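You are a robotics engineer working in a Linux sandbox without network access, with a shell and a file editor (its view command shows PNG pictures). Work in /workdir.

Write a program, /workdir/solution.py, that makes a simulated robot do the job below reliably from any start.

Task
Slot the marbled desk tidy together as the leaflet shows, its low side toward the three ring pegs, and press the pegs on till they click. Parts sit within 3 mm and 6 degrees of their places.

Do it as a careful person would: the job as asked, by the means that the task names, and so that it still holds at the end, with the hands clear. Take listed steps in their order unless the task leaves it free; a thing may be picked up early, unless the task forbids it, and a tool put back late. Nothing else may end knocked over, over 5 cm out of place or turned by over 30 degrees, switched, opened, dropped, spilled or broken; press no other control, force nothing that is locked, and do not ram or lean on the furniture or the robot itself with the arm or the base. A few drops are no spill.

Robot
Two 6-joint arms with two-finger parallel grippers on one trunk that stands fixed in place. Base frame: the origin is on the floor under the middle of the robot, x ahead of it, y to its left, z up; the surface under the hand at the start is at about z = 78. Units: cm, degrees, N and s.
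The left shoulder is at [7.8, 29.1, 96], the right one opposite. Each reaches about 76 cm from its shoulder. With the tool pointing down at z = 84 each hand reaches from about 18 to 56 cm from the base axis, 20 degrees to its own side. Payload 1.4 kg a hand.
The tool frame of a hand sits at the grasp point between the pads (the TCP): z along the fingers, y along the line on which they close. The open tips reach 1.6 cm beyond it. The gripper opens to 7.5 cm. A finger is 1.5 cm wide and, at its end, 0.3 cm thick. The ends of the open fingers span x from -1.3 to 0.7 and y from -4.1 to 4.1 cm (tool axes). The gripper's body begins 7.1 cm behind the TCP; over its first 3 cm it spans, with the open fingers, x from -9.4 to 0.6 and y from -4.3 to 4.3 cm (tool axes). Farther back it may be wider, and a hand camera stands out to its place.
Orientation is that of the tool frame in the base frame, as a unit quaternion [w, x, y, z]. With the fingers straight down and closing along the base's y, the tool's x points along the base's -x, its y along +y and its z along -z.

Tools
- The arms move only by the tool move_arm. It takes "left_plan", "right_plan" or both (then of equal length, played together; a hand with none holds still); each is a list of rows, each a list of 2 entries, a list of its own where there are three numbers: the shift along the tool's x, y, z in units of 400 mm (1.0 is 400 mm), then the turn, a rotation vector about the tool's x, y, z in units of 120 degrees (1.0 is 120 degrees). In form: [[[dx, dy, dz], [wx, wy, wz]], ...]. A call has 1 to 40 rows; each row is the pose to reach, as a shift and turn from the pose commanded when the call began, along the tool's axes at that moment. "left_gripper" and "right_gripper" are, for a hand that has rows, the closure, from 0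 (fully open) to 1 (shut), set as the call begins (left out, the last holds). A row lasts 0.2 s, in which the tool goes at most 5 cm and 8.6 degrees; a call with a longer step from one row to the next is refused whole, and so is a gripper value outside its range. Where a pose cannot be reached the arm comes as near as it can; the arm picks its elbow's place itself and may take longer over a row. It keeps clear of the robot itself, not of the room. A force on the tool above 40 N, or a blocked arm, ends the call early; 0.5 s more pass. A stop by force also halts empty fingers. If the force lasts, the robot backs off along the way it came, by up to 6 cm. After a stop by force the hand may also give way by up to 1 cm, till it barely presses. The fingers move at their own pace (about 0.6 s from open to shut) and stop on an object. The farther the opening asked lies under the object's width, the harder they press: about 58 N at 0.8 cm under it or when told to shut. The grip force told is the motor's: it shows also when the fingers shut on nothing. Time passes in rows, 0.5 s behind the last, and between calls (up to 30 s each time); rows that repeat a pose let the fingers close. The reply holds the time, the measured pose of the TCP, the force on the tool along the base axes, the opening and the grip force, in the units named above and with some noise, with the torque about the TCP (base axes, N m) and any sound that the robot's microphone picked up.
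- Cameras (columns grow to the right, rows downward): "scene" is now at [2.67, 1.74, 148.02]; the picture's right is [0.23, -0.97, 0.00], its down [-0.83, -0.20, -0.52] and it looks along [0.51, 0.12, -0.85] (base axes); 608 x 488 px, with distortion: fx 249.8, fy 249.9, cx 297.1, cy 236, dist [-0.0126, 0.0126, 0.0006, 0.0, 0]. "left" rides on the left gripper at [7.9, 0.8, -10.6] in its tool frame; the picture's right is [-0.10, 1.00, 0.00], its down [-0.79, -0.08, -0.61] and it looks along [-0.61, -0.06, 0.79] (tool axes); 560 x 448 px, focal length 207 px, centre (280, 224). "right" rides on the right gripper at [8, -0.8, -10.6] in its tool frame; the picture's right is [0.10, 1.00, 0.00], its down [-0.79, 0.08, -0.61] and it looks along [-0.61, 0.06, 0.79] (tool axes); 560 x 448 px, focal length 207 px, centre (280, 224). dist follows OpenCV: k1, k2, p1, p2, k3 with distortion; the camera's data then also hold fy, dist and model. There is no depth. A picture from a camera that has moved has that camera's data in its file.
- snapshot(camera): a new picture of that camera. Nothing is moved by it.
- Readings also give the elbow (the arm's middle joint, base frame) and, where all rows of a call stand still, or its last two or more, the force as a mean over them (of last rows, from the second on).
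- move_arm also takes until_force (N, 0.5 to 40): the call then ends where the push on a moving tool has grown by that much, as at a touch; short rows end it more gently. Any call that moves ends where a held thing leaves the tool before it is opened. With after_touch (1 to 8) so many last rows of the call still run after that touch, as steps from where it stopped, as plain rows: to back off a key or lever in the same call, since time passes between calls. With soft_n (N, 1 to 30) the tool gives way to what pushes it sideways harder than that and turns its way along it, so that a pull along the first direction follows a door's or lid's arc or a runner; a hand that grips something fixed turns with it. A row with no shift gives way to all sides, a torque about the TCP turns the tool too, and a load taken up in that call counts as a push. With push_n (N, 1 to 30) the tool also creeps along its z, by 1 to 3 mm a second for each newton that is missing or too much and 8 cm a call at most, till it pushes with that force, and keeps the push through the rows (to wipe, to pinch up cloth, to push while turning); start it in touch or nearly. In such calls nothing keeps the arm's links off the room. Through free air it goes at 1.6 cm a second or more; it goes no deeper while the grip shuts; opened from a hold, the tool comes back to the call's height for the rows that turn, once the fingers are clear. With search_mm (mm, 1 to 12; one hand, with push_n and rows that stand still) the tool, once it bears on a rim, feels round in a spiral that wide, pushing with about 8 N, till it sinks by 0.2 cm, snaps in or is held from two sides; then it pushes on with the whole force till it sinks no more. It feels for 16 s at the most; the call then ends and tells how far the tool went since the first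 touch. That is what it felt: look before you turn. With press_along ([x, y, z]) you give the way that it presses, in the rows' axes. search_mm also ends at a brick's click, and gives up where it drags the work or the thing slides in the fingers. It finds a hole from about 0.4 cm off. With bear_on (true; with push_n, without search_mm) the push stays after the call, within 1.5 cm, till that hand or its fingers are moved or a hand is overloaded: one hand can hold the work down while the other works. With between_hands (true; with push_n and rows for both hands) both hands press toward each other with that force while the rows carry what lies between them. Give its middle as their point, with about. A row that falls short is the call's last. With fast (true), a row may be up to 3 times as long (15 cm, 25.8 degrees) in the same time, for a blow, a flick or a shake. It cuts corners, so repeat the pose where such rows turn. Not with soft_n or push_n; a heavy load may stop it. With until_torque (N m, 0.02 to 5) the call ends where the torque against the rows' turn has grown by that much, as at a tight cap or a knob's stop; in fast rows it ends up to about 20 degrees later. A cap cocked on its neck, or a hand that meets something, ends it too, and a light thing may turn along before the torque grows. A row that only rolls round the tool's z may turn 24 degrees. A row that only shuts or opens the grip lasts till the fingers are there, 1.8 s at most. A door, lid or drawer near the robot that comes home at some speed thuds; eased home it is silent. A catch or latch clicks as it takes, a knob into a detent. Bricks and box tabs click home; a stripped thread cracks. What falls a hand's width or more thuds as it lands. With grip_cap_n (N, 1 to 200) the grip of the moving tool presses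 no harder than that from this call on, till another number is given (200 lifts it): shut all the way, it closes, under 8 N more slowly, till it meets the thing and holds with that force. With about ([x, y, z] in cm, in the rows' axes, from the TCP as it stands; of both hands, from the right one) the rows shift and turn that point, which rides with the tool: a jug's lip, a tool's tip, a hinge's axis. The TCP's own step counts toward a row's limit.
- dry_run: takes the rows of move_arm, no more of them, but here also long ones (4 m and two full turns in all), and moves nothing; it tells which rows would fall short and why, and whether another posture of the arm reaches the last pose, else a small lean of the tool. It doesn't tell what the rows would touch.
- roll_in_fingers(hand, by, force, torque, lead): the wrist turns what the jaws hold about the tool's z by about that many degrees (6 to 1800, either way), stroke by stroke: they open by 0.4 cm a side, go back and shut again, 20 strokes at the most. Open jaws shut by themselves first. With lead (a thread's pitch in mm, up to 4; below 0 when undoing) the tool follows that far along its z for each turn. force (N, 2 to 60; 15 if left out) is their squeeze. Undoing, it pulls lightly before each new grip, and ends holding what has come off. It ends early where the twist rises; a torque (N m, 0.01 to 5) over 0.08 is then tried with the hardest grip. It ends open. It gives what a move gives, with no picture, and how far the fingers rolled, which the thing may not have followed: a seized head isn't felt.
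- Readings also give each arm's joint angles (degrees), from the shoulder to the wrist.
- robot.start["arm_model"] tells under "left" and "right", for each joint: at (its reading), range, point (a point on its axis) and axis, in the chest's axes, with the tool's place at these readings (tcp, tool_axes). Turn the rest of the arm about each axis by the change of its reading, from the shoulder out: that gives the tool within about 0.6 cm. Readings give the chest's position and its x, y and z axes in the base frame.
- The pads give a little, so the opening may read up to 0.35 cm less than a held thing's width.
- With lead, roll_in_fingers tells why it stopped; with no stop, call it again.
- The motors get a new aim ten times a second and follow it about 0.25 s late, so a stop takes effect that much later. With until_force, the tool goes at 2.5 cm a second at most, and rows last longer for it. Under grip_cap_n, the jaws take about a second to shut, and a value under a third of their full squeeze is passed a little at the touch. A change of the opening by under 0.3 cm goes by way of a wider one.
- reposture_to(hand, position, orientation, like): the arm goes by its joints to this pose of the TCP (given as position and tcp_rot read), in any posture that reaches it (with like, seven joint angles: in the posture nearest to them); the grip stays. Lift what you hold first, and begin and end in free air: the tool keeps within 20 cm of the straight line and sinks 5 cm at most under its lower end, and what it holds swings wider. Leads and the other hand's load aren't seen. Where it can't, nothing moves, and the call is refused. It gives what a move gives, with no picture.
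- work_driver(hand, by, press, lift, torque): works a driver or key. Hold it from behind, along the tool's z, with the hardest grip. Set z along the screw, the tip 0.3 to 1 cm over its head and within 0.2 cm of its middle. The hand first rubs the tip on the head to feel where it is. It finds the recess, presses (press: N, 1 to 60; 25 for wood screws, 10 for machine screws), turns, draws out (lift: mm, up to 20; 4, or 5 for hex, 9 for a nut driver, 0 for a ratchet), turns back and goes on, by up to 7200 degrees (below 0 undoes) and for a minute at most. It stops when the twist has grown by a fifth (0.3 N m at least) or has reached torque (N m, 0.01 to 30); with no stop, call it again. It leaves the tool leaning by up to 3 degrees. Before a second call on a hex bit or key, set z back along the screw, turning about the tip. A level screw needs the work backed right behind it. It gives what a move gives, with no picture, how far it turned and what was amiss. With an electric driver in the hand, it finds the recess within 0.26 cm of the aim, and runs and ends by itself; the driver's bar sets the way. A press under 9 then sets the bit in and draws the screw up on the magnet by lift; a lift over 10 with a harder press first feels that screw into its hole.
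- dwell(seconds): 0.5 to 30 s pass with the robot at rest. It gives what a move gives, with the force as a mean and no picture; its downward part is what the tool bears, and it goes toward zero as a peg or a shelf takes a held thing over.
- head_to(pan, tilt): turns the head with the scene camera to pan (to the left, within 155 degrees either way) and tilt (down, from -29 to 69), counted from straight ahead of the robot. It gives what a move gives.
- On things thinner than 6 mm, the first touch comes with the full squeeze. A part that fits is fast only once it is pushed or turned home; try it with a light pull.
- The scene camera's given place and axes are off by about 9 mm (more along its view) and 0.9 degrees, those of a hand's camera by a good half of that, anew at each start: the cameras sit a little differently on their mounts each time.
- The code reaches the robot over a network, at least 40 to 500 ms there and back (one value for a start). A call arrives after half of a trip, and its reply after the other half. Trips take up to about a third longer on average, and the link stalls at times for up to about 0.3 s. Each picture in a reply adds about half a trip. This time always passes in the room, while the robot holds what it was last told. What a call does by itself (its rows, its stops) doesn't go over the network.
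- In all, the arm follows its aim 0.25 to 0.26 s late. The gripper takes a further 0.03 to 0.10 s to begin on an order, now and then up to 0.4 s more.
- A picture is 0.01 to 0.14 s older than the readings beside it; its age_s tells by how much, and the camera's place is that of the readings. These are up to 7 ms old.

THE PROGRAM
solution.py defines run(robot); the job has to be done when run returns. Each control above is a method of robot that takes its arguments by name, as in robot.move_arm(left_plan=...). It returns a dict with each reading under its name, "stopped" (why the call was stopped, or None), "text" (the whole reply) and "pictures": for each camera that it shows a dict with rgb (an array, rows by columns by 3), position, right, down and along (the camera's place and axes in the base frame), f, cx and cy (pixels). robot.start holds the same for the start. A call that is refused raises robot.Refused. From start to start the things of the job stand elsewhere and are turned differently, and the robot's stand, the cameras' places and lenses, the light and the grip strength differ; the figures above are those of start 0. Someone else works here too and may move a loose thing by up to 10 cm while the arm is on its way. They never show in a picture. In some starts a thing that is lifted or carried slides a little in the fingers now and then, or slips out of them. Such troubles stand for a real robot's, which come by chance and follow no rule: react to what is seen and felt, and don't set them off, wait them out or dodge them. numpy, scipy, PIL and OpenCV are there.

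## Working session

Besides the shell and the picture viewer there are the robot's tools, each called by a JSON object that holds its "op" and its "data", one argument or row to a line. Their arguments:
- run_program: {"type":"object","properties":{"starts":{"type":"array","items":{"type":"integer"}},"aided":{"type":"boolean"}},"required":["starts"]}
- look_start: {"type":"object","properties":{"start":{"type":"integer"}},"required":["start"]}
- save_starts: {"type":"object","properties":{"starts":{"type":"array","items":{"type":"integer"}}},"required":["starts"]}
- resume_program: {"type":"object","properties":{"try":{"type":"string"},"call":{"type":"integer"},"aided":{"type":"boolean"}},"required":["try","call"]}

Start 0 reads:
clock: 0.0
left_position: [29.04, 16.56, 100.1]
left_tcp_rot: [0.002, 0.001, 1.0, -0.003]
left_force: [0.0, 0.1, -0.1]
left_torque: [0.0, 0.01, 0.0]
left_opening: 7.5
left_finger_force: 0.1
left_joint angles: [25.9, 7.1, 0.0, 92.3, 80.3, 89.7, 25.8]
left_elbow: [10.71, 27.72, 122.2]
right_position: [27.53, -44.1, 99.9]
right_tcp_rot: [0.0, 0.001, 1.0, -0.005]
right_force: [-0.1, -1.5, 0.7]
right_torque: [0.01, 0.03, -0.03]
right_opening: 7.5
right_finger_force: 0.0
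right_joint angles: [-28.2, 4.9, 0.0, 95.3, 79.6, 90.5, -28.1]
right_elbow: [9.68, -31.99, 122.31]
chest position: [-0.0, 0.01, 96.0]
chest axes: [[1.0, -0.0002, 0.0], [0.0002, 1.0, 0.0], [0.0, 0.0, 1.0]]
head pan, tilt: [13.5, 58.7]
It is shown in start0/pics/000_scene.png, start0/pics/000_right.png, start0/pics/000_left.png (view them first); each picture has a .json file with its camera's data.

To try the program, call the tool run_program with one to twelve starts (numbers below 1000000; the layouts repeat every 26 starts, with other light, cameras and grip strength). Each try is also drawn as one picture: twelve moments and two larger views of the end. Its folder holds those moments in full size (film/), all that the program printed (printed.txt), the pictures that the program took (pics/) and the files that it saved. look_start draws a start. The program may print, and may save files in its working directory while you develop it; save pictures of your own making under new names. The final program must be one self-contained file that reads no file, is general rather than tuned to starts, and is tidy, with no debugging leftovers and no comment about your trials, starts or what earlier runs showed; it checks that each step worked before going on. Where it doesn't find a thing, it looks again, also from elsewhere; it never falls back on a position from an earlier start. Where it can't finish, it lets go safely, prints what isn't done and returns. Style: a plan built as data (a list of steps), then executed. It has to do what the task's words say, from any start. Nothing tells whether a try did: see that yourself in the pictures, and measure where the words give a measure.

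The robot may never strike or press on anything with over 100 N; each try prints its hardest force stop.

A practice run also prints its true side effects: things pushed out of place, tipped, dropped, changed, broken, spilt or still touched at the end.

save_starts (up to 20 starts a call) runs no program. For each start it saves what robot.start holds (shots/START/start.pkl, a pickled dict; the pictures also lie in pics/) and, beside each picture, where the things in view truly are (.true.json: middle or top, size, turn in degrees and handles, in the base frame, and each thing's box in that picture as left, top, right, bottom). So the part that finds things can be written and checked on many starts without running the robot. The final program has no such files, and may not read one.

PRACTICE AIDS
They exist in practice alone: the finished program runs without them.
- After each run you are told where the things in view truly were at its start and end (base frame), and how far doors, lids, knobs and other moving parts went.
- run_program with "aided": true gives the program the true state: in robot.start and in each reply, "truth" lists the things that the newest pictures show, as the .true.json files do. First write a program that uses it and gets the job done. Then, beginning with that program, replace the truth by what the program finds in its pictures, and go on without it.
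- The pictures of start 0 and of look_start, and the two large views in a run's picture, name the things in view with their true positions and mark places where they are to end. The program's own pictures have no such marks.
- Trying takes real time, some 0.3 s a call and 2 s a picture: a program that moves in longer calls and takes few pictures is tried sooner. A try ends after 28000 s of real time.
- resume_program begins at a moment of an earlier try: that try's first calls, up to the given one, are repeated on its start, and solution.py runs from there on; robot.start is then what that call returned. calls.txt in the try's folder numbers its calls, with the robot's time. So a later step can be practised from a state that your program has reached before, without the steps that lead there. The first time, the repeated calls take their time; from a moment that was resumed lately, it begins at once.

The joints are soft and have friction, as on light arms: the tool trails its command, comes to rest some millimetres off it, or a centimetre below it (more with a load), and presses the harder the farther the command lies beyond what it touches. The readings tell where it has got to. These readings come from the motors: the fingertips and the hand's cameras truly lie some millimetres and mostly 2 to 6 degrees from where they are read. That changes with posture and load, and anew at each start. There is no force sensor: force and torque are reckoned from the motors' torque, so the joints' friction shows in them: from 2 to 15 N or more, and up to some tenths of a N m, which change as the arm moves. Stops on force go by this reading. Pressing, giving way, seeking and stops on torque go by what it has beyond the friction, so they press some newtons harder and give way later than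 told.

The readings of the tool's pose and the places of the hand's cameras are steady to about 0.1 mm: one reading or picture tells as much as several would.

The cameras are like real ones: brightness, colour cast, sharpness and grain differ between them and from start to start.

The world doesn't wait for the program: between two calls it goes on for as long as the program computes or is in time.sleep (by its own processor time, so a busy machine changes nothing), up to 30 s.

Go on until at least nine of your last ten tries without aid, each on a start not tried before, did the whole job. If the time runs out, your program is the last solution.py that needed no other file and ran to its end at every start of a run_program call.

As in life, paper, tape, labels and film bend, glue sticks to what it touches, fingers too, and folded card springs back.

```bash
cd /workdir; ls -laR . | head -50; cat start0/pics/*.json; nproc; free -g; python3 -V; pip list 2>/dev/null
```

```text
.:
total 16
drwxr-xr-x  4 agent agent 4096 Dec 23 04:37 .
drwxr-xr-x 22 root  root  4096 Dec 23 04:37 ..
drwxr-xr-x  2 agent agent 4096 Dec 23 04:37 pics
drwxr-xr-x  3 agent agent 4096 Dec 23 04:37 start0

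./pics:
total 8
drwxr-xr-x 2 agent agent 4096 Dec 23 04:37 .
drwxr-xr-x 4 agent agent 4096 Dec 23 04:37 ..

./start0:
total 12
drwxr-xr-x 3 agent agent 4096 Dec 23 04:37 .
drwxr-xr-x 4 agent agent 4096 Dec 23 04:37 ..
drwxr-xr-x 2 agent agent 4096 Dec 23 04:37 pics

./start0/pics:
total 1176
drwxr-xr-x 2 agent agent   4096 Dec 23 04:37 .
drwxr-xr-x 3 agent agent   4096 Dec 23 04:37 ..
-rw-r--r-- 1 agent agent    195 Jan  1  1970 000_left.json
-rw-r--r-- 1 agent agent 340718 Jan  1  1970 000_left.png
-rw-r--r-- 1 agent agent    198 Jan  1  1970 000_right.json
-rw-r--r-- 1 agent agent 395177 Jan  1  1970 000_right.png
-rw-r--r-- 1 agent agent    269 Jan  1  1970 000_scene.json
-rw-r--r-- 1 agent agent 440014 Jan  1  1970 000_scene.png
{"position": [20.99, 17.32, 110.65], "right": [0.1004, 0.995, -0.0065], "down": [0.7849, -0.0752, 0.615], "along": [0.6114, -0.0667, -0.7885], "f": 206.9, "cx": 280.0, "cy": 224.0, "age_s": 0.03}{"position": [19.59, -44.79, 110.42], "right": [-0.0943, 0.9955, -0.0093], "down": [0.7868, 0.0803, 0.6119], "along": [0.6099, 0.0505, -0.7908], "f": 206.9, "cx": 280.0, "cy": 224.0, "age_s": 0.041}{"position": [2.67, 1.74, 148.02], "right": [0.2334, -0.9724, 0.0], "down": [-0.8309, -0.1994, -0.5195], "along": [0.5052, 0.1212, -0.8544], "f": 249.8, "cx": 297.1, "cy": 236.0, "fy": 249.9, "dist": [-0.0126, 0.0126, 0.0006, 0.0, 0], "model": "radial", "age_s": 0.019}2
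               total        used        free      shared  buff/cache   available
Mem:               3           0           3           0           0           3
Swap:              0           0           0
Python 3.13.15
```

View /workdir/start0/pics/000_scene.png

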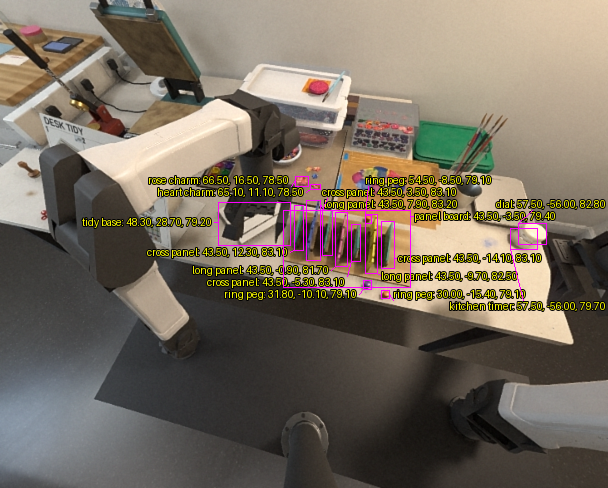

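View /workdir/start0/pics/000_right.png

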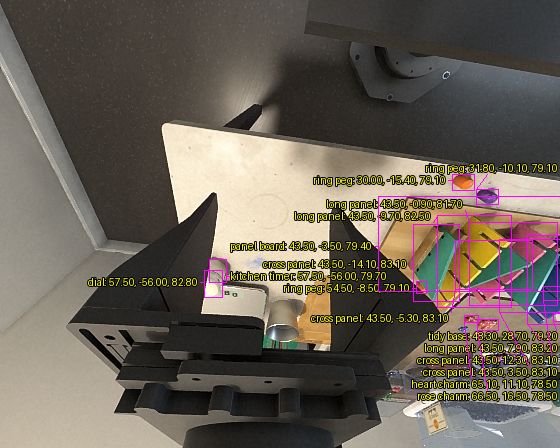

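View /workdir/start0/pics/000_left.png

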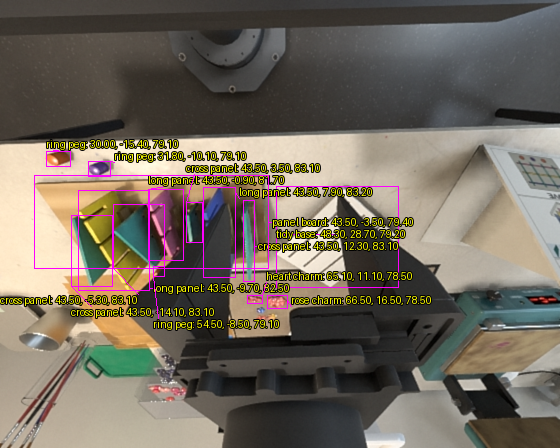

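{"op": "save_starts", "data": {
  "starts": [0,1,2,3,4,5,6,7,8,9,10,11,12]
}}

```text
shots/0: start.pkl, pics/000_scene.true.json, pics/000_right.true.json, pics/000_left.true.json
shots/1: start.pkl, pics/000_scene.true.json, pics/000_right.true.json, pics/000_left.true.json
shots/2: start.pkl, pics/000_scene.true.json, pics/000_right.true.json, pics/000_left.true.json
shots/3: start.pkl, pics/000_scene.true.json, pics/000_right.true.json, pics/000_left.true.json
shots/4: start.pkl, pics/000_scene.true.json, pics/000_right.true.json, pics/000_left.true.json
shots/5: start.pkl, pics/000_scene.true.json, pics/000_right.true.json, pics/000_left.true.json
shots/6: start.pkl, pics/000_scene.true.json, pics/000_right.true.json, pics/000_left.true.json
shots/7: start.pkl, pics/000_scene.true.json, pics/000_right.true.json, pics/000_left.true.json
shots/8: start.pkl, pics/000_scene.true.json, pics/000_right.true.json, pics/000_left.true.json
shots/9: start.pkl, pics/000_scene.true.json, pics/000_right.true.json, pics/000_left.true.json
shots/10: start.pkl, pics/000_scene.true.json, pics/000_right.true.json, pics/000_left.true.json
shots/11: start.pkl, pics/000_scene.true.json, pics/000_right.true.json, pics/000_left.true.json
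shots/12: start.pkl, pics/000_scene.true.json, pics/000_right.true.json, pics/000_left.true.json
```

{"op": "save_starts", "data": {
  "starts": [13,14,15,16,17,18,19,20,21,22,23,24,25]
}}

```text
shots/13: start.pkl, pics/000_scene.true.json, pics/000_right.true.json, pics/000_left.true.json
shots/14: start.pkl, pics/000_scene.true.json, pics/000_right.true.json, pics/000_left.true.json
shots/15: start.pkl, pics/000_scene.true.json, pics/000_right.true.json, pics/000_left.true.json
shots/16: start.pkl, pics/000_scene.true.json, pics/000_right.true.json, pics/000_left.true.json
shots/17: start.pkl, pics/000_scene.true.json, pics/000_right.true.json, pics/000_left.true.json
shots/18: start.pkl, pics/000_scene.true.json, pics/000_right.true.json, pics/000_left.true.json
shots/19: start.pkl, pics/000_scene.true.json, pics/000_right.true.json, pics/000_left.true.json
shots/20: start.pkl, pics/000_scene.true.json, pics/000_right.true.json, pics/000_left.true.json
shots/21: start.pkl, pics/000_scene.true.json, pics/000_right.true.json, pics/000_left.true.json
shots/22: start.pkl, pics/000_scene.true.json, pics/000_right.true.json, pics/000_left.true.json
shots/23: start.pkl, pics/000_scene.true.json, pics/000_right.true.json, pics/000_left.true.json
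shots/24: start.pkl, pics/000_scene.true.json, pics/000_right.true.json, pics/000_left.true.json
shots/25: start.pkl, pics/000_scene.true.json, pics/000_right.true.json, pics/000_left.true.json
```

{"op": "look_start", "data": {
  "start": 1
}}

```text
clock: 0.0
left_position: [29.12, 16.44, 100.09]
left_tcp_rot: [0.0, 0.002, 1.0, 0.001]
left_force: [-0.2, 0.3, 0.0]
left_torque: [-0.02, -0.01, 0.02]
left_opening: 7.5
left_finger_force: 0.0
left_joint angles: [26.3, 7.7, 0.0, 91.6, 80.7, 90.1, 26.1]
left_elbow: [11.0, 27.49, 122.22]
right_position: [27.8, -43.69, 100.05]
right_tcp_rot: [0.001, 0.001, 1.0, -0.005]
right_force: [0.8, -0.8, -0.3]
right_torque: [-0.04, -0.02, -0.05]
right_opening: 7.5
right_finger_force: 0.0
right_joint angles: [-27.3, 4.9, 0.0, 94.8, 79.9, 90.5, -27.2]
right_elbow: [9.8, -31.99, 122.31]
chest position: [0.0, -0.02, 96.03]
chest axes: [[1.0, -0.0002, 0.0], [0.0002, 1.0, 0.0], [0.0, 0.0, 1.0]]
head pan, tilt: [6.0, 59.1]
pictures: runs/003_start1/pics/000_scene.png, runs/003_start1/pics/000_right.png, runs/003_start1/pics/000_left.png
```

```bash
cd /workdir; ls -R shots/0; cat shots/0/pics/000_scene.true.json; echo; python3 -c "
import pickle
d=pickle.load(open('shots/0/start.pkl','rb'))
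for k,v in d.items():
    if k=='pictures':
        for c,p in v.items(): print(c,{a:(b.shape if a=='rgb' else b) for a,b in p.items()})
    else: print(k,':',v)
"; python3 -c "import cv2,scipy,numpy,PIL;print(cv2.__version__,scipy.__version__,numpy.__version__,PIL.__version__)"; python3 -c "import matplotlib"; which gcc g++
```

```text
shots/0:
pics
start.pkl

shots/0/pics:
000_left.json
000_left.png
000_left.true.json
000_right.json
000_right.png
000_right.true.json
000_scene.json
000_scene.png
000_scene.true.json
{"time_s": 0.0, "things": [{"name": "tidy base", "centre": [48.3, 28.7, 79.2], "size": [18.0, 16.0, 2.2], "yaw": 139.0, "tilt": 0, "foot_top_z": [78.0, 80.3], "box": [218, 202, 290, 245]}, {"name": "long panel", "centre": [43.5, -0.9, 81.7], "size": [16.0, 0.5, 5.7], "yaw": 0.0, "tilt": 0, "foot_top_z": [78.9, 84.6], "box": [335, 212, 347, 266]}, {"name": "long panel", "centre": [43.5, -9.7, 82.5], "size": [16.0, 0.5, 7.2], "yaw": 0.0, "tilt": 0, "foot_top_z": [78.9, 86.1], "box": [365, 214, 377, 273]}, {"name": "long panel", "centre": [43.5, 7.9, 83.2], "size": [16.0, 0.5, 8.7], "yaw": 0.0, "tilt": 0, "foot_top_z": [78.9, 87.6], "box": [306, 200, 320, 260]}, {"name": "cross panel", "centre": [43.5, 12.3, 83.1], "size": [10.8, 0.5, 8.4], "yaw": 0.0, "tilt": 0, "foot_top_z": [78.9, 87.3], "box": [294, 205, 303, 250]}, {"name": "cross panel", "centre": [43.5, 3.5, 83.1], "size": [10.8, 0.5, 8.4], "yaw": 0.0, "tilt": 0, "foot_top_z": [78.9, 87.3], "box": [322, 210, 332, 255]}, {"name": "cross panel", "centre": [43.5, -5.3, 83.1], "size": [10.8, 0.5, 8.4], "yaw": 180.0, "tilt": 0, "foot_top_z": [78.9, 87.3], "box": [351, 224, 360, 261]}, {"name": "cross panel", "centre": [43.5, -14.1, 83.1], "size": [10.8, 0.5, 8.4], "yaw": 0.0, "tilt": 0, "foot_top_z": [78.9, 87.3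], "box": [381, 221, 394, 268]}, {"name": "ring peg", "centre": [54.5, -8.5, 79.1], "size": [1.8, 1.8, 2.2], "yaw": 50.0, "tilt": 0, "foot_top_z": [78.0, 80.2], "box": [365, 215, 371, 223]}, {"name": "ring peg", "centre": [31.8, -10.1, 79.1], "size": [1.8, 1.8, 2.2], "yaw": -11.0, "tilt": 0, "foot_top_z": [78.0, 80.2], "box": [363, 280, 371, 289]}, {"name": "ring peg", "centre": [30.0, -15.4, 79.1], "size": [1.8, 1.8, 2.2], "yaw": 154.0, "tilt": 0, "foot_top_z": [78.0, 80.2], "box": [381, 290, 389, 298]}, {"name": "panel board", "centre": [43.5, -3.5, 79.4], "size": [37.0, 19.0, 2.9], "yaw": -90.0, "tilt": 0, "foot_top_z": [78.0, 80.9], "box": [283, 210, 410, 287]}, {"name": "dial", "centre": [57.5, -56.0, 82.8], "moves": "turns", "axis": [0.0, 0.0, -1.0], "pivot": [57.5, -56.0, 81.9], "now": 0.0, "shut_open": [0.0, 355.0], "box": [518, 223, 546, 244]}, {"name": "kitchen timer", "centre": [57.5, -56.0, 79.7], "size": [6.2, 6.2, 3.4], "yaw": -90.0, "tilt": 0, "foot_top_z": [78.0, 81.4], "box": [510, 228, 537, 249]}, {"name": "heart charm", "centre": [65.1, 11.1, 78.5], "size": [3.6, 2.3, 0.7], "yaw": -90.0, "tilt": 0, "foot_top_z": [78.1, 78.8], "box": [310, 184, 320, 189]}, {"name": "rose charm", "centre": [66.5, 16.5, 78.5], "size": [4.9, 4.6, 0.8], "yaw": -90.0, "tilt": 0, "foot_top_z": [78.1, 78.9], "box": [295, 176, 308, 186]}]}
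stopped : None
text : clock: 0.0
left_position: [29.04, 16.56, 100.1]
left_tcp_rot: [0.002, 0.001, 1.0, -0.003]
left_force: [0.0, 0.1, -0.1]
left_torque: [0.0, 0.01, 0.0]
left_opening: 7.5
left_finger_force: 0.1
left_joint angles: [25.9, 7.1, 0.0, 92.3, 80.3, 89.7, 25.8]
left_elbow: [10.71, 27.72, 122.2]
right_position: [27.53, -44.1, 99.9]
right_tcp_rot: [0.0, 0.001, 1.0, -0.005]
right_force: [-0.1, -1.5, 0.7]
right_torque: [0.01, 0.03, -0.03]
right_opening: 7.5
right_finger_force: 0.0
right_joint angles: [-28.2, 4.9, 0.0, 95.3, 79.6, 90.5, -28.1]
right_elbow: [9.68, -31.99, 122.31]
chest position: [-0.0, 0.01, 96.0]
chest axes: [[1.0, -0.0002, 0.0], [0.0002, 1.0, 0.0], [0.0, 0.0, 1.0]]
head pan, tilt: [13.5, 58.7]
clock : 0.0
left_position : [29.04, 16.56, 100.1]
left_tcp_rot : [0.002, 0.001, 1.0, -0.003]
left_force : [0.0, 0.1, -0.1]
left_torque : [0.0, 0.01, 0.0]
left_opening : 7.5
left_finger_force : 0.1
left_joint angles : [25.9, 7.1, 0.0, 92.3, 80.3, 89.7, 25.8]
left_elbow : [10.71, 27.72, 122.2]
right_position : [27.53, -44.1, 99.9]
right_tcp_rot : [0.0, 0.001, 1.0, -0.005]
right_force : [-0.1, -1.5, 0.7]
right_torque : [0.01, 0.03, -0.03]
right_opening : 7.5
right_finger_force : 0.0
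right_joint angles : [-28.2, 4.9, 0.0, 95.3, 79.6, 90.5, -28.1]
right_elbow : [9.68, -31.99, 122.31]
chest position : [-0.0, 0.01, 96.0]
chest axes : [[1.0, -0.0002, 0.0], [0.0002, 1.0, 0.0], [0.0, 0.0, 1.0]]
head pan, tilt : [13.5, 58.7]
scene {'position': array([  2.67,   1.74, 148.02]), 'right': array([ 0.2334, -0.9724,  0.    ]), 'down': array([-0.8309, -0.1994, -0.5195]), 'along': array([ 0.5052,  0.1212, -0.8544]), 'f': 249.8, 'cx': 297.1, 'cy': 236.0, 'fy': 249.9, 'dist': array([-0.0126,  0.0126,  0.0006,  0.    ,  0.    ]), 'model': 'radial', 'age_s': 0.019, 'rgb': (488, 608, 3)}
right {'position': array([ 19.59, -44.79, 110.42]), 'right': array([-0.0943,  0.9955, -0.0093]), 'down': array([0.7868, 0.0803, 0.6119]), 'along': array([ 0.6099,  0.0505, -0.7908]), 'f': 206.9, 'cx': 280.0, 'cy': 224.0, 'age_s': 0.041, 'rgb': (448, 560, 3)}
left {'position': array([ 20.99,  17.32, 110.65]), 'right': array([ 0.1004,  0.995 , -0.0065]), 'down': array([ 0.7849, -0.0752,  0.615 ]), 'along': array([ 0.6114, -0.0667, -0.7885]), 'f': 206.9, 'cx': 280.0, 'cy': 224.0, 'age_s': 0.03, 'rgb': (448, 560, 3)}
arm_model : {'left': {'at': [25.89, 7.08, 0.0, 92.27, 80.29, 89.69, 25.76], 'range': [[-148.0, 173.0], [-88.0, 118.0], [0.0, 0.0], [2.0, 175.0], [-88.0, 88.0], [2.0, 178.0], [-118.0, 118.0]], 'point': [[6.0, 30.0, -4.09], [7.8, 29.12, 0.0], [7.8, 29.12, 0.0], [10.73, 27.7, 26.2], [33.35, 16.72, 28.14], [36.95, 14.98, 20.76], [33.4, 16.68, 17.21]], 'axis': [[0.0, 0.0, -1.0], [0.4366, 0.8996, 0.0], [0.0, 0.0, 0.0], [0.4366, 0.8996, 0.0], [0.4366, 0.8996, 0.0], [0.8996, -0.4366, 0.0061], [-0.0031, 0.0076, 1.0]], 'slides': [False, False, False, False, False, False, False], 'tcp': [29.05, 16.59, 4.09], 'tool_axes': [[-1.0, 0.0022, -0.0031], [0.0022, 1.0, -0.0076], [0.0031, -0.0076, -1.0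]]}, 'right': {'at': [-28.25, 4.85, 0.0, 95.26, 79.59, 90.49, -28.11], 'range': [[-148.0, 173.0], [-88.0, 118.0], [0.0, 0.0], [2.0, 175.0], [-88.0, 88.0], [2.0, 178.0], [-118.0, 118.0]], 'point': [[6.0, -30.0, -4.09], [7.76, -30.94, 0.0], [7.76, -30.94, 0.0], [9.73, -32.0, 26.31], [31.91, -43.91, 27.91], [35.42, -45.8, 20.53], [31.94, -43.97, 16.98]], 'axis': [[0.0, 0.0, 1.0], [0.4732, 0.8809, 0.0], [0.0, 0.0, 0.0], [0.4732, 0.8809, 0.0], [0.4732, 0.8809, 0.0], [-0.8809, 0.4732, -0.0051], [0.0005, -0.0099, -1.0]], 'slides': [False, False, False, False, False, False, False], 'tcp': [27.55, -44.09, 3.88], 'tool_axes': [[-1.0, 0.0023, -0.0005], [0.0023, 0.9999, -0.0099], [0.0005, -0.0099, -1.0]]}}
4.12.0 1.16.1 2.3.5 12.3.0Traceback (most recent call last):
  File "<string>", line 1, in <module>
    import matplotlib
ModuleNotFoundError: No module named 'matplotlib'
which: no gcc in (/usr/local/sbin:/usr/local/bin:/usr/sbin:/usr/bin:/sbin:/bin)
which: no g++ in (/usr/local/sbin:/usr/local/bin:/usr/sbin:/usr/bin:/sbin:/bin)
```

View /workdir/runs/003_start1/pics/000_scene.png

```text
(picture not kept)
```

```bash
cd /workdir; cat > tt.py <<'E'
import json,sys,pickle
for s in range(26):
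    th={}
    for c in ['scene','left','right']:
        d=json.load(open(f'shots/{s}/pics/000_{c}.true.json'))
        for t in d['things']:
            th[(t['name'],tuple(t['centre']))]=t
    d=pickle.load(open(f'shots/{s}/start.pkl','rb'))
    print('==',s,d['left_position'],d['right_position'],d['head pan, tilt'],d['chest position'], d['pictures']['scene']['f'], d['pictures']['left']['f'])
    for k,t in th.items():
        if t['name'] in('tidy base','panel board'): print('  ',t['name'],t['centre'],t['size'],t['yaw'])
    print('   pegs',[(t['centre'],t['size'][0]) for k,t in th.items() if t['name']=='ring peg'])
    P=sorted([t for k,t in th.items() if 'panel' in t['name'] and 'board' not in t['name']],key=lambda t:-t['centre'][1])
    print('   ',[(t['name'][0],t['centre'][0],t['centre'][1],t['size'][2],t['yaw']) for t in P])
    print('   ',[(t['name'],t['centre']) for k,t in th.items() if not any(w in t['name'] for w in('panel','peg','tidy'))])
E
python3 tt.py
python3 -c "
from PIL import Image
for c in ['scene','left','right']:
    im=Image.open(f'shots/0/pics/000_{c}.png'); im.resize((im.width*2,im.height*2),Image.LANCZOS).save(f'pics/s0_{c}.png')
"
```

```text
== 0 [29.04, 16.56, 100.1] [27.53, -44.1, 99.9] [13.5, 58.7] [-0.0, 0.01, 96.0] 249.8 206.9
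   tidy base [48.3, 28.7, 79.2] [18.0, 16.0, 2.2] 139.0
   panel board [43.5, -3.5, 79.4] [37.0, 19.0, 2.9] -90.0
   pegs [([54.5, -8.5, 79.1], 1.8), ([31.8, -10.1, 79.1], 1.8), ([30.0, -15.4, 79.1], 1.8)]
    [('c', 43.5, 12.3, 8.4, 0.0), ('l', 43.5, 7.9, 8.7, 0.0), ('c', 43.5, 3.5, 8.4, 0.0), ('l', 43.5, -0.9, 5.7, 0.0), ('c', 43.5, -5.3, 8.4, 180.0), ('l', 43.5, -9.7, 7.2, 0.0), ('c', 43.5, -14.1, 8.4, 0.0)]
    [('dial', [57.5, -56.0, 82.8]), ('kitchen timer', [57.5, -56.0, 79.7]), ('heart charm', [65.1, 11.1, 78.5]), ('rose charm', [66.5, 16.5, 78.5])]
== 1 [29.12, 16.44, 100.09] [27.8, -43.69, 100.05] [6.0, 59.1] [0.0, -0.02, 96.03] 286.0 206.9
   tidy base [43.1, 31.8, 79.1] [18.0, 16.0, 2.2] 73.0
   panel board [43.5, -3.5, 79.4] [37.0, 19.0, 2.9] -90.0
   pegs [([31.6, -7.7, 79.1], 1.8), ([51.4, -21.0, 80.0], 1.8), ([37.7, -19.1, 80.0], 1.8)]
    [('c', 43.5, 12.3, 8.4, 0.0), ('l', 43.5, 7.9, 8.7, 0.0), ('c', 43.5, 3.5, 8.4, 0.0), ('l', 43.5, -0.9, 5.7, 0.0), ('c', 43.5, -5.3, 8.4, 180.0), ('l', 43.5, -9.7, 7.2, 0.0), ('c', 43.5, -14.1, 8.4, 0.0)]
    [('dial', [57.5, -56.0, 82.8]), ('kitchen timer', [57.5, -56.0, 79.7]), ('heart charm', [65.1, 11.1, 78.5]), ('rose charm', [66.5, 16.5, 78.5])]
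== 2 [26.26, 7.77, 100.06] [35.19, -23.02, 100.1] [-0.8, 56.6] [-0.03, -0.0, 95.98] 273.3 206.9
   tidy base [47.4, 19.5, 79.1] [18.0, 16.0, 2.2] 25.0
   panel board [49.6, -15.6, 79.4] [37.0, 19.0, 2.9] -92.0
   pegs [([36.7, -10.3, 79.1], 1.8), ([34.9, -27.9, 79.1], 1.8), ([57.4, -29.8, 80.0], 1.8)]
    [('c', 50.0, 0.2, 8.4, -2.0), ('l', 49.9, -4.2, 8.7, -2.0), ('c', 49.8, -8.6, 8.4, -2.0), ('l', 49.7, -13.0, 5.7, -2.0), ('c', 49.5, -17.4, 8.4, 178.0), ('l', 49.4, -21.8, 7.2, -2.0), ('c', 49.3, -26.2, 8.4, -2.0)]
    [('baking paper', [73.0, -24.1, 78.2])]
== 3 [25.82, 8.84, 100.12] [29.52, -15.59, 100.12] [1.7, 61.2] [0.0, 0.01, 95.98] 307.3 206.9
   tidy base [47.0, 23.4, 79.2] [18.0, 16.0, 2.2] -107.0
   panel board [38.5, -8.5, 79.4] [37.0, 19.0, 2.9] -90.0
   pegs [([27.2, -18.5, 79.1], 1.8), ([49.8, -18.9, 79.1], 1.8), ([26.9, -25.1, 79.1], 1.8)]
    [('c', 38.5, 7.3, 8.4, 0.0), ('l', 38.5, 2.9, 8.7, 0.0), ('c', 38.5, -1.5, 8.4, 0.0), ('l', 38.5, -5.9, 5.7, 0.0), ('c', 38.5, -10.3, 8.4, 180.0), ('l', 38.5, -14.7, 7.2, 0.0), ('c', 38.5, -19.1, 8.4, 0.0)]
    [('baking paper', [63.0, -19.1, 78.2]), ('heart charm', [60.1, 6.1, 78.5]), ('rose charm', [61.5, 11.5, 78.5]), ('baking paper', [65.9, -19.3, 78.2])]
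== 4 [28.76, 17.07, 103.18] [26.36, -7.27, 100.08] [8.7, 61.5] [0.01, 0.0, 95.99] 285.1 206.9
   tidy base [45.6, 28.2, 79.2] [18.0, 16.0, 2.2] -166.0
   panel board [34.6, -4.8, 79.4] [37.0, 19.0, 2.9] -89.0
   pegs [([27.1, -20.8, 80.0], 1.8), ([31.3, -19.5, 80.0], 1.8), ([49.4, 4.8, 79.1], 1.8)]
    [('c', 34.4, 11.0, 8.4, 1.0), ('l', 34.5, 6.6, 8.7, 1.0), ('c', 34.5, 2.2, 8.4, 1.0), ('l', 34.6, -2.2, 5.7, 1.0), ('c', 34.6, -6.6, 8.4, -179.0), ('l', 34.7, -11.0, 7.2, 1.0), ('c', 34.7, -15.4, 8.4, 1.0)]
    [('heart charm', [60.1, 11.1, 78.5]), ('rose charm', [61.5, 16.5, 78.5]), ('baking paper', [63.0, -14.1, 78.2]), ('star charm', [65.1, 12.2, 78.4])]
== 5 [30.97, 12.78, 100.1] [24.62, -47.81, 100.06] [11.9, 63.5] [-0.01, -0.01, 96.01] 270.7 206.9
   tidy base [46.4, 24.6, 79.1] [18.0, 16.0, 2.2] 101.0
   panel board [48.5, -13.5, 79.4] [37.0, 19.0, 2.9] -90.0
   pegs [([59.7, -18.8, 79.1], 1.8), ([37.0, -18.8, 79.1], 1.8), ([51.4, -27.4, 80.0], 1.8)]
    [('c', 48.5, 2.3, 8.4, 0.0), ('l', 48.5, -2.1, 8.7, 0.0), ('c', 48.5, -6.5, 8.4, 0.0), ('l', 48.5, -10.9, 5.7, 0.0), ('c', 48.5, -15.3, 8.4, 180.0), ('l', 48.5, -19.7, 7.2, 0.0), ('c', 48.5, -24.1, 8.4, 0.0)]
    []
== 6 [27.03, 4.34, 100.1] [30.0, -25.68, 100.1] [-11.3, 58.5] [0.02, 0.0, 96.0] 241.0 206.9
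   tidy base [49.6, 13.5, 79.1] [18.0, 16.0, 2.2] -26.0
   panel board [47.2, -21.1, 79.4] [37.0, 19.0, 2.9] -93.0
   pegs [([43.6, -35.3, 80.0], 1.8), ([59.6, -22.9, 79.1], 1.8), ([37.7, -32.3, 80.0], 1.8)]
    [('c', 47.9, -5.3, 8.4, -3.0), ('l', 47.7, -9.7, 8.7, -3.0), ('c', 47.5, -14.1, 8.4, -3.0), ('l', 47.3, -18.5, 5.7, -3.0), ('c', 47.1, -22.9, 8.4, 177.0), ('l', 46.9, -27.2, 7.2, -3.0), ('c', 46.7, -31.6, 8.4, -3.0)]
    []
== 7 [30.78, 12.95, 100.1] [24.46, -48.14, 100.03] [17.0, 61.8] [0.02, 0.02, 96.0] 239.8 206.9
   tidy base [47.2, 21.4, 79.1] [18.0, 16.0, 2.2] 153.0
   panel board [48.5, -13.5, 79.4] [37.0, 19.0, 2.9] -90.0
   pegs [([35.8, -12.0, 79.1], 1.8), ([37.5, -21.4, 79.1], 1.8), ([37.4, -28.7, 79.1], 1.8)]
    [('c', 48.5, 2.3, 8.4, 0.0), ('l', 48.5, -2.1, 8.7, 0.0), ('c', 48.5, -6.5, 8.4, 0.0), ('l', 48.5, -10.9, 5.7, 0.0), ('c', 48.5, -15.3, 8.4, 180.0), ('l', 48.5, -19.7, 7.2, 0.0), ('c', 48.5, -24.1, 8.4, 0.0)]
    []
== 8 [27.12, 3.83, 100.08] [30.62, -24.92, 100.09] [-8.1, 59.6] [0.01, -0.01, 95.99] 244.5 206.9
   tidy base [45.3, 12.4, 79.1] [18.0, 16.0, 2.2] 113.0
   panel board [42.5, -21.7, 79.4] [37.0, 19.0, 2.9] -88.0
   pegs [([54.1, -13.2, 79.1], 1.8), ([34.4, -24.4, 80.0], 1.8), ([50.9, -21.9, 80.0], 1.8)]
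    [('c', 41.9, -5.9, 8.4, 2.0), ('l', 42.0, -10.3, 8.7, 2.0), ('c', 42.2, -14.7, 8.4, 2.0), ('l', 42.4, -19.1, 5.7, 2.0), ('c', 42.5, -23.5, 8.4, -178.0), ('l', 42.7, -27.9, 7.2, 2.0), ('c', 42.8, -32.3, 8.4, 2.0)]
    [('baking paper', [68.0, -29.1, 78.2]), ('heart charm', [65.1, -3.9, 78.5]), ('rose charm', [66.5, 1.5, 78.5])]
== 9 [25.9, 8.58, 100.13] [29.25, -16.15, 100.09] [6.3, 57.0] [0.01, -0.01, 96.01] 318.8 206.9
   tidy base [46.0, 29.2, 79.1] [18.0, 16.0, 2.2] 103.0
   panel board [46.0, -11.6, 79.4] [37.0, 19.0, 2.9] -94.0
   pegs [([59.9, -18.9, 79.1], 1.8), ([59.4, -14.5, 79.1], 1.8), ([37.2, -14.8, 80.0], 1.8)]
    [('c', 47.1, 4.2, 8.4, -4.0), ('l', 46.8, -0.2, 8.7, -4.0), ('c', 46.5, -4.6, 8.4, -4.0), ('l', 46.2, -9.0, 5.7, -4.0), ('c', 45.9, -13.4, 8.4, 176.0), ('l', 45.6, -17.8, 7.2, -4.0), ('c', 45.3, -22.2, 8.4, -4.0)]
    []
== 10 [33.13, 26.98, 100.1] [29.7, -39.86, 99.68] [6.0, 55.0] [-0.02, -0.0, 95.99] 296.9 206.9
   tidy base [43.1, 32.4, 79.1] [18.0, 16.0, 2.2] 5.0
   panel board [43.5, 1.5, 79.4] [37.0, 19.0, 2.9] -90.0
   pegs [([31.7, -4.5, 79.1], 1.8), ([54.4, -13.8, 79.1], 1.8), ([32.2, 10.3, 79.1], 1.8)]
    [('c', 43.5, 17.3, 8.4, 0.0), ('l', 43.5, 12.9, 8.7, 0.0), ('c', 43.5, 8.5, 8.4, 0.0), ('l', 43.5, 4.1, 5.7, 0.0), ('c', 43.5, -0.3, 8.4, 180.0), ('l', 43.5, -4.7, 7.2, 0.0), ('c', 43.5, -9.1, 8.4, 0.0)]
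    [('dial', [57.5, -51.0, 82.8]), ('kitchen timer', [57.5, -51.0, 79.7]), ('rose charm', [66.5, 21.5, 78.5]), ('heart charm', [65.1, 16.1, 78.5])]
== 11 [32.62, 22.11, 100.1] [29.06, -41.66, 99.98] [22.7, 61.8] [0.0, 0.01, 96.0] 305.2 206.9
   tidy base [39.4, 38.4, 79.1] [18.0, 16.0, 2.2] 98.0
   panel board [44.7, 2.6, 79.4] [37.0, 19.0, 2.9] -89.0
   pegs [([37.4, -14.6, 80.0], 1.8), ([32.6, 16.3, 79.1], 1.8), ([50.8, -13.4, 80.0], 1.8)]
    [('c', 44.3, 18.4, 8.4, 1.0), ('l', 44.4, 14.0, 8.7, 1.0), ('c', 44.6, 9.6, 8.4, 1.0), ('l', 44.7, 5.2, 5.7, 1.0), ('c', 44.8, 0.8, 8.4, -179.0), ('l', 44.9, -3.6, 7.2, 1.0), ('c', 45.0, -8.0, 8.4, 1.0)]
    [('dial', [57.5, -51.0, 82.8]), ('kitchen timer', [57.5, -51.0, 79.7]), ('heart charm', [65.1, 16.1, 78.5]), ('rose charm', [66.5, 21.5, 78.5])]
== 12 [25.77, 9.07, 100.09] [25.4, -47.22, 99.98] [6.3, 58.4] [0.02, -0.03, 95.98] 268.0 206.9
   tidy base [47.5, 26.2, 79.1] [18.0, 16.0, 2.2] 148.0
   panel board [48.0, -9.4, 79.4] [37.0, 19.0, 2.9] -92.0
   pegs [([60.0, -22.0, 79.1], 1.8), ([59.6, -14.0, 79.1], 1.8), ([52.9, -25.7, 80.0], 1.8)]
    [('c', 48.4, 6.3, 8.4, -2.0), ('l', 48.3, 1.9, 8.7, -2.0), ('c', 48.2, -2.5, 8.4, -2.0), ('l', 48.1, -6.8, 5.7, -2.0), ('c', 47.9, -11.2, 8.4, 178.0), ('l', 47.8, -15.6, 7.2, -2.0), ('c', 47.7, -20.0, 8.4, -2.0)]
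    [('dial', [62.5, -61.0, 82.8]), ('kitchen timer', [62.5, -61.0, 79.7])]
== 13 [24.78, 11.64, 103.17] [27.2, -44.44, 99.91] [21.9, 67.2] [0.01, 0.01, 96.0] 247.4 206.9
   tidy base [42.2, 31.3, 79.1] [18.0, 16.0, 2.2] 73.0
   panel board [40.8, -11.3, 79.4] [37.0, 19.0, 2.9] -88.0
   pegs [([36.3, -24.8, 80.0], 1.8), ([50.6, -20.9, 80.0], 1.8), ([45.3, 11.4, 79.1], 1.8)]
    [('c', 40.2, 4.4, 8.4, 2.0), ('l', 40.4, 0.0, 8.7, 2.0), ('c', 40.5, -4.4, 8.4, 2.0), ('l', 40.7, -8.8, 5.7, 2.0), ('c', 40.9, -13.1, 8.4, -178.0), ('l', 41.0, -17.5, 7.2, 2.0), ('c', 41.2, -21.9, 8.4, 2.0)]
    [('dial', [57.5, -61.0, 82.8]), ('kitchen timer', [57.5, -61.0, 79.7])]
== 14 [26.31, 7.18, 100.12] [25.5, -47.04, 100.02] [20.2, 52.6] [-0.0, -0.02, 96.0] 238.6 206.9
   tidy base [42.4, 21.8, 79.1] [18.0, 16.0, 2.2] 167.0
   panel board [44.3, -11.6, 79.4] [37.0, 19.0, 2.9] -88.0
   pegs [([31.7, -7.0, 79.1], 1.8), ([55.4, -13.7, 78.9], 1.8), ([30.5, -20.0, 79.1], 1.8)]
    [('c', 43.8, 4.1, 8.4, 2.0), ('l', 44.0, -0.3, 8.7, 2.0), ('c', 44.1, -4.7, 8.4, 2.0), ('l', 44.3, -9.1, 5.7, 2.0), ('c', 44.4, -13.4, 8.4, -178.0), ('l', 44.6, -17.8, 7.2, 2.0), ('c', 44.7, -22.2, 8.4, 2.0)]
    [('dial', [57.5, -66.0, 82.8]), ('kitchen timer', [57.5, -66.0, 79.7]), ('heart charm', [65.1, 1.1, 78.5])]
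== 15 [26.09, 8.15, 100.01] [23.11, -49.2, 99.94] [-2.3, 58.9] [0.0, -0.02, 95.99] 310.7 206.9
   tidy base [46.4, 18.7, 79.1] [18.0, 16.0, 2.2] -106.0
   panel board [49.7, -18.7, 79.4] [37.0, 19.0, 2.9] -89.0
   pegs [([58.3, -12.3, 80.0], 1.8), ([35.9, -16.0, 79.1], 1.8), ([36.2, -32.3, 79.1], 1.8)]
    [('c', 49.3, -2.9, 8.4, 1.0), ('l', 49.4, -7.3, 8.7, 1.0), ('c', 49.5, -11.7, 8.4, 1.0), ('l', 49.6, -16.1, 5.7, 1.0), ('c', 49.7, -20.5, 8.4, -179.0), ('l', 49.8, -24.9, 7.2, 1.0), ('c', 49.9, -29.3, 8.4, 1.0)]
    []
== 16 [32.15, 22.86, 100.09] [28.52, -42.3, 99.97] [17.0, 58.5] [-0.0, -0.0, 96.0] 326.6 206.9
   tidy base [45.7, 33.4, 79.1] [18.0, 16.0, 2.2] 13.0
   panel board [48.5, -3.5, 79.4] [37.0, 19.0, 2.9] -90.0
   pegs [([40.5, -16.6, 80.0], 1.8), ([59.8, -14.9, 79.1], 1.8), ([36.9, 9.2, 79.1], 1.8)]
    [('c', 48.5, 12.3, 8.4, 0.0), ('l', 48.5, 7.9, 8.7, 0.0), ('c', 48.5, 3.5, 8.4, 0.0), ('l', 48.5, -0.9, 5.7, 0.0), ('c', 48.5, -5.3, 8.4, 180.0), ('l', 48.5, -9.7, 7.2, 0.0), ('c', 48.5, -14.1, 8.4, 0.0)]
    [('dial', [62.5, -56.0, 82.8]), ('kitchen timer', [62.5, -56.0, 79.7]), ('bottle top', [65.2, 44.9, 79.1])]
== 17 [26.96, 4.76, 100.11] [21.09, -51.09, 100.06] [-5.5, 56.3] [-0.01, -0.01, 96.01] 261.6 206.9
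   tidy base [51.3, 10.6, 79.1] [18.0, 16.0, 2.2] 160.0
   panel board [50.1, -22.0, 79.4] [37.0, 19.0, 2.9] -89.0
   pegs [([36.9, -22.4, 79.1], 1.8), ([59.1, -22.7, 80.0], 1.8), ([37.6, -30.5, 79.1], 1.8)]
    [('c', 49.7, -6.2, 8.4, 1.0), ('l', 49.8, -10.6, 8.7, 1.0), ('c', 49.9, -15.0, 8.4, 1.0), ('l', 50.0, -19.4, 5.7, 1.0), ('c', 50.1, -23.8, 8.4, -179.0), ('l', 50.2, -28.2, 7.2, 1.0), ('c', 50.3, -32.6, 8.4, 1.0)]
    []
== 18 [28.07, 18.08, 100.1] [28.08, -43.13, 100.05] [21.5, 55.3] [-0.01, 0.01, 96.02] 270.1 206.9
   tidy base [43.2, 31.1, 79.1] [18.0, 16.0, 2.2] -70.0
   panel board [40.6, -0.4, 79.4] [37.0, 19.0, 2.9] -89.0
   pegs [([48.7, -9.7, 80.0], 1.8), ([53.4, -14.5, 79.1], 1.8), ([48.3, -16.1, 80.0], 1.8)]
    [('c', 40.3, 15.4, 8.4, 1.0), ('l', 40.4, 11.0, 8.7, 1.0), ('c', 40.5, 6.6, 8.4, 1.0), ('l', 40.5, 2.2, 5.7, 1.0), ('c', 40.6, -2.2, 8.4, -179.0), ('l', 40.6, -6.6, 7.2, 1.0), ('c', 40.7, -11.0, 8.4, 1.0)]
    [('dial', [57.5, -56.0, 82.8]), ('kitchen timer', [57.5, -56.0, 79.7]), ('kitchen scale tare button', [63.9, -57.0, 79.9]), ('heart charm', [65.1, 11.1, 78.5])]
== 19 [27.94, 18.37, 102.62] [29.77, -40.44, 99.94] [23.0, 66.4] [0.0, -0.0, 96.01] 266.5 206.9
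   tidy base [41.1, 39.8, 79.1] [18.0, 16.0, 2.2] 57.0
   panel board [42.6, 1.4, 79.4] [37.0, 19.0, 2.9] -93.0
   pegs [([31.1, 2.2, 78.8], 1.8), ([54.1, 4.2, 79.1], 1.8), ([38.5, -15.2, 80.0], 1.8)]
    [('c', 43.4, 17.2, 8.4, -3.0), ('l', 43.2, 12.8, 8.7, -3.0), ('c', 43.0, 8.4, 8.4, -3.0), ('l', 42.7, 4.0, 5.7, -3.0), ('c', 42.5, -0.4, 8.4, 177.0), ('l', 42.3, -4.8, 7.2, -3.0), ('c', 42.1, -9.2, 8.4, -3.0)]
    [('dial', [57.5, -51.0, 82.8]), ('kitchen timer', [57.5, -51.0, 79.7]), ('kitchen scale tare button', [63.9, -52.0, 79.9]), ('heart charm', [65.1, 16.1, 78.5])]
== 20 [25.63, 9.47, 100.12] [26.2, -46.23, 100.14] [6.8, 58.3] [0.0, -0.0, 96.01] 316.5 206.9
   tidy base [44.3, 27.7, 79.1] [18.0, 16.0, 2.2] -93.0
   panel board [45.8, -9.3, 79.4] [37.0, 19.0, 2.9] -91.0
   pegs [([59.0, -14.1, 79.1], 1.8), ([46.5, -24.7, 80.0], 1.8), ([37.4, -20.1, 80.0], 1.8)]
    [('c', 46.2, 6.5, 8.4, -1.0), ('l', 46.1, 2.1, 8.7, -1.0), ('c', 46.0, -2.3, 8.4, -1.0), ('l', 45.9, -6.7, 5.7, -1.0), ('c', 45.8, -11.1, 8.4, 179.0), ('l', 45.7, -15.5, 7.2, -1.0), ('c', 45.6, -19.9, 8.4, -1.0)]
    [('dial', [62.5, -61.0, 82.8]), ('kitchen timer', [62.5, -61.0, 79.7])]
== 21 [32.77, 22.32, 100.1] [29.01, -41.76, 99.95] [11.1, 61.0] [-0.0, 0.01, 95.98] 284.0 206.9
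   tidy base [41.4, 33.3, 79.1] [18.0, 16.0, 2.2] 27.0
   panel board [43.5, -3.5, 79.4] [37.0, 19.0, 2.9] -90.0
   pegs [([31.9, 6.7, 79.1], 1.8), ([30.9, -20.6, 79.1], 1.8), ([29.4, -12.2, 79.1], 1.8)]
    [('c', 43.5, 12.3, 8.4, 0.0), ('l', 43.5, 7.9, 8.7, 0.0), ('c', 43.5, 3.5, 8.4, 0.0), ('l', 43.5, -0.9, 5.7, 0.0), ('c', 43.5, -5.3, 8.4, 180.0), ('l', 43.5, -9.7, 7.2, 0.0), ('c', 43.5, -14.1, 8.4, 0.0)]
    [('dial', [57.5, -56.0, 82.8]), ('kitchen timer', [57.5, -56.0, 79.7]), ('rose charm', [66.5, 16.5, 78.5]), ('heart charm', [65.1, 11.1, 78.5])]
== 22 [28.43, 17.66, 100.08] [28.56, -42.19, 100.02] [20.7, 67.7] [0.0, -0.0, 96.0] 258.0 206.9
   tidy base [38.5, 37.5, 79.1] [18.0, 16.0, 2.2] -175.0
   panel board [38.5, -3.5, 79.4] [37.0, 19.0, 2.9] -90.0
   pegs [([25.3, -7.0, 79.1], 1.8), ([49.4, -18.9, 79.1], 1.8), ([37.0, -17.7, 80.0], 1.8)]
    [('c', 38.5, 12.3, 8.4, 0.0), ('l', 38.5, 7.9, 8.7, 0.0), ('c', 38.5, 3.5, 8.4, 0.0), ('l', 38.5, -0.9, 5.7, 0.0), ('c', 38.5, -5.3, 8.4, 180.0), ('l', 38.5, -9.7, 7.2, 0.0), ('c', 38.5, -14.1, 8.4, 0.0)]
    [('dial', [52.5, -56.0, 82.8]), ('kitchen timer', [52.5, -56.0, 79.7]), ('heart charm', [60.1, 11.1, 78.5]), ('kitchen scale tare button', [58.9, -57.0, 79.9])]
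== 23 [27.85, 18.49, 102.34] [27.93, -44.11, 100.06] [25.2, 52.4] [-0.0, 0.01, 95.99] 248.7 206.9
   tidy base [46.4, 32.6, 79.1] [18.0, 16.0, 2.2] 70.0
   panel board [48.7, -2.0, 79.4] [37.0, 19.0, 2.9] -90.0
   pegs [([44.3, -17.0, 80.0], 1.8), ([48.4, -16.9, 80.0], 1.8), ([36.6, -14.5, 79.1], 1.8)]
    [('c', 48.7, 13.8, 8.4, 0.0), ('l', 48.7, 9.4, 8.7, 0.0), ('c', 48.7, 5.0, 8.4, 0.0), ('l', 48.7, 0.6, 5.7, 0.0), ('c', 48.7, -3.8, 8.4, -180.0), ('l', 48.7, -8.2, 7.2, 0.0), ('c', 48.7, -12.6, 8.4, 0.0)]
    [('dial', [62.5, -56.0, 82.8]), ('kitchen timer', [62.5, -56.0, 79.7])]
== 24 [30.51, 13.53, 100.11] [26.2, -45.93, 103.16] [6.3, 58.7] [0.02, -0.02, 96.0] 277.0 206.9
   tidy base [46.9, 29.0, 79.1] [18.0, 16.0, 2.2] 151.0
   panel board [47.8, -9.1, 79.4] [37.0, 19.0, 2.9] -90.0
   pegs [([59.1, -23.0, 78.8], 1.8), ([59.2, -5.3, 79.1], 1.8), ([35.1, -12.5, 79.1], 1.8)]
    [('c', 47.9, 6.7, 8.4, 0.0), ('l', 47.9, 2.3, 8.7, 0.0), ('c', 47.8, -2.1, 8.4, 0.0), ('l', 47.8, -6.5, 5.7, 0.0), ('c', 47.8, -10.9, 8.4, 180.0), ('l', 47.7, -15.3, 7.2, 0.0), ('c', 47.7, -19.7, 8.4, 0.0)]
    [('dial', [62.5, -61.0, 82.8])]
== 25 [29.33, 16.05, 100.09] [30.64, -13.35, 100.11] [6.3, 57.0] [-0.0, -0.01, 96.0] 310.5 206.9
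   tidy base [46.7, 29.8, 79.1] [18.0, 16.0, 2.2] -169.0
   panel board [49.4, -4.8, 79.4] [37.0, 19.0, 2.9] -90.0
   pegs [([39.9, -21.7, 80.0], 1.8), ([35.3, -16.0, 79.1], 1.8), ([36.1, -9.0, 79.1], 1.8)]
    [('c', 49.6, 11.0, 8.4, 0.0), ('l', 49.5, 6.6, 8.7, 0.0), ('c', 49.5, 2.2, 8.4, 0.0), ('l', 49.4, -2.2, 5.7, 0.0), ('c', 49.4, -6.6, 8.4, 180.0), ('l', 49.4, -11.0, 7.2, 0.0), ('c', 49.3, -15.4, 8.4, 0.0)]
    []
```

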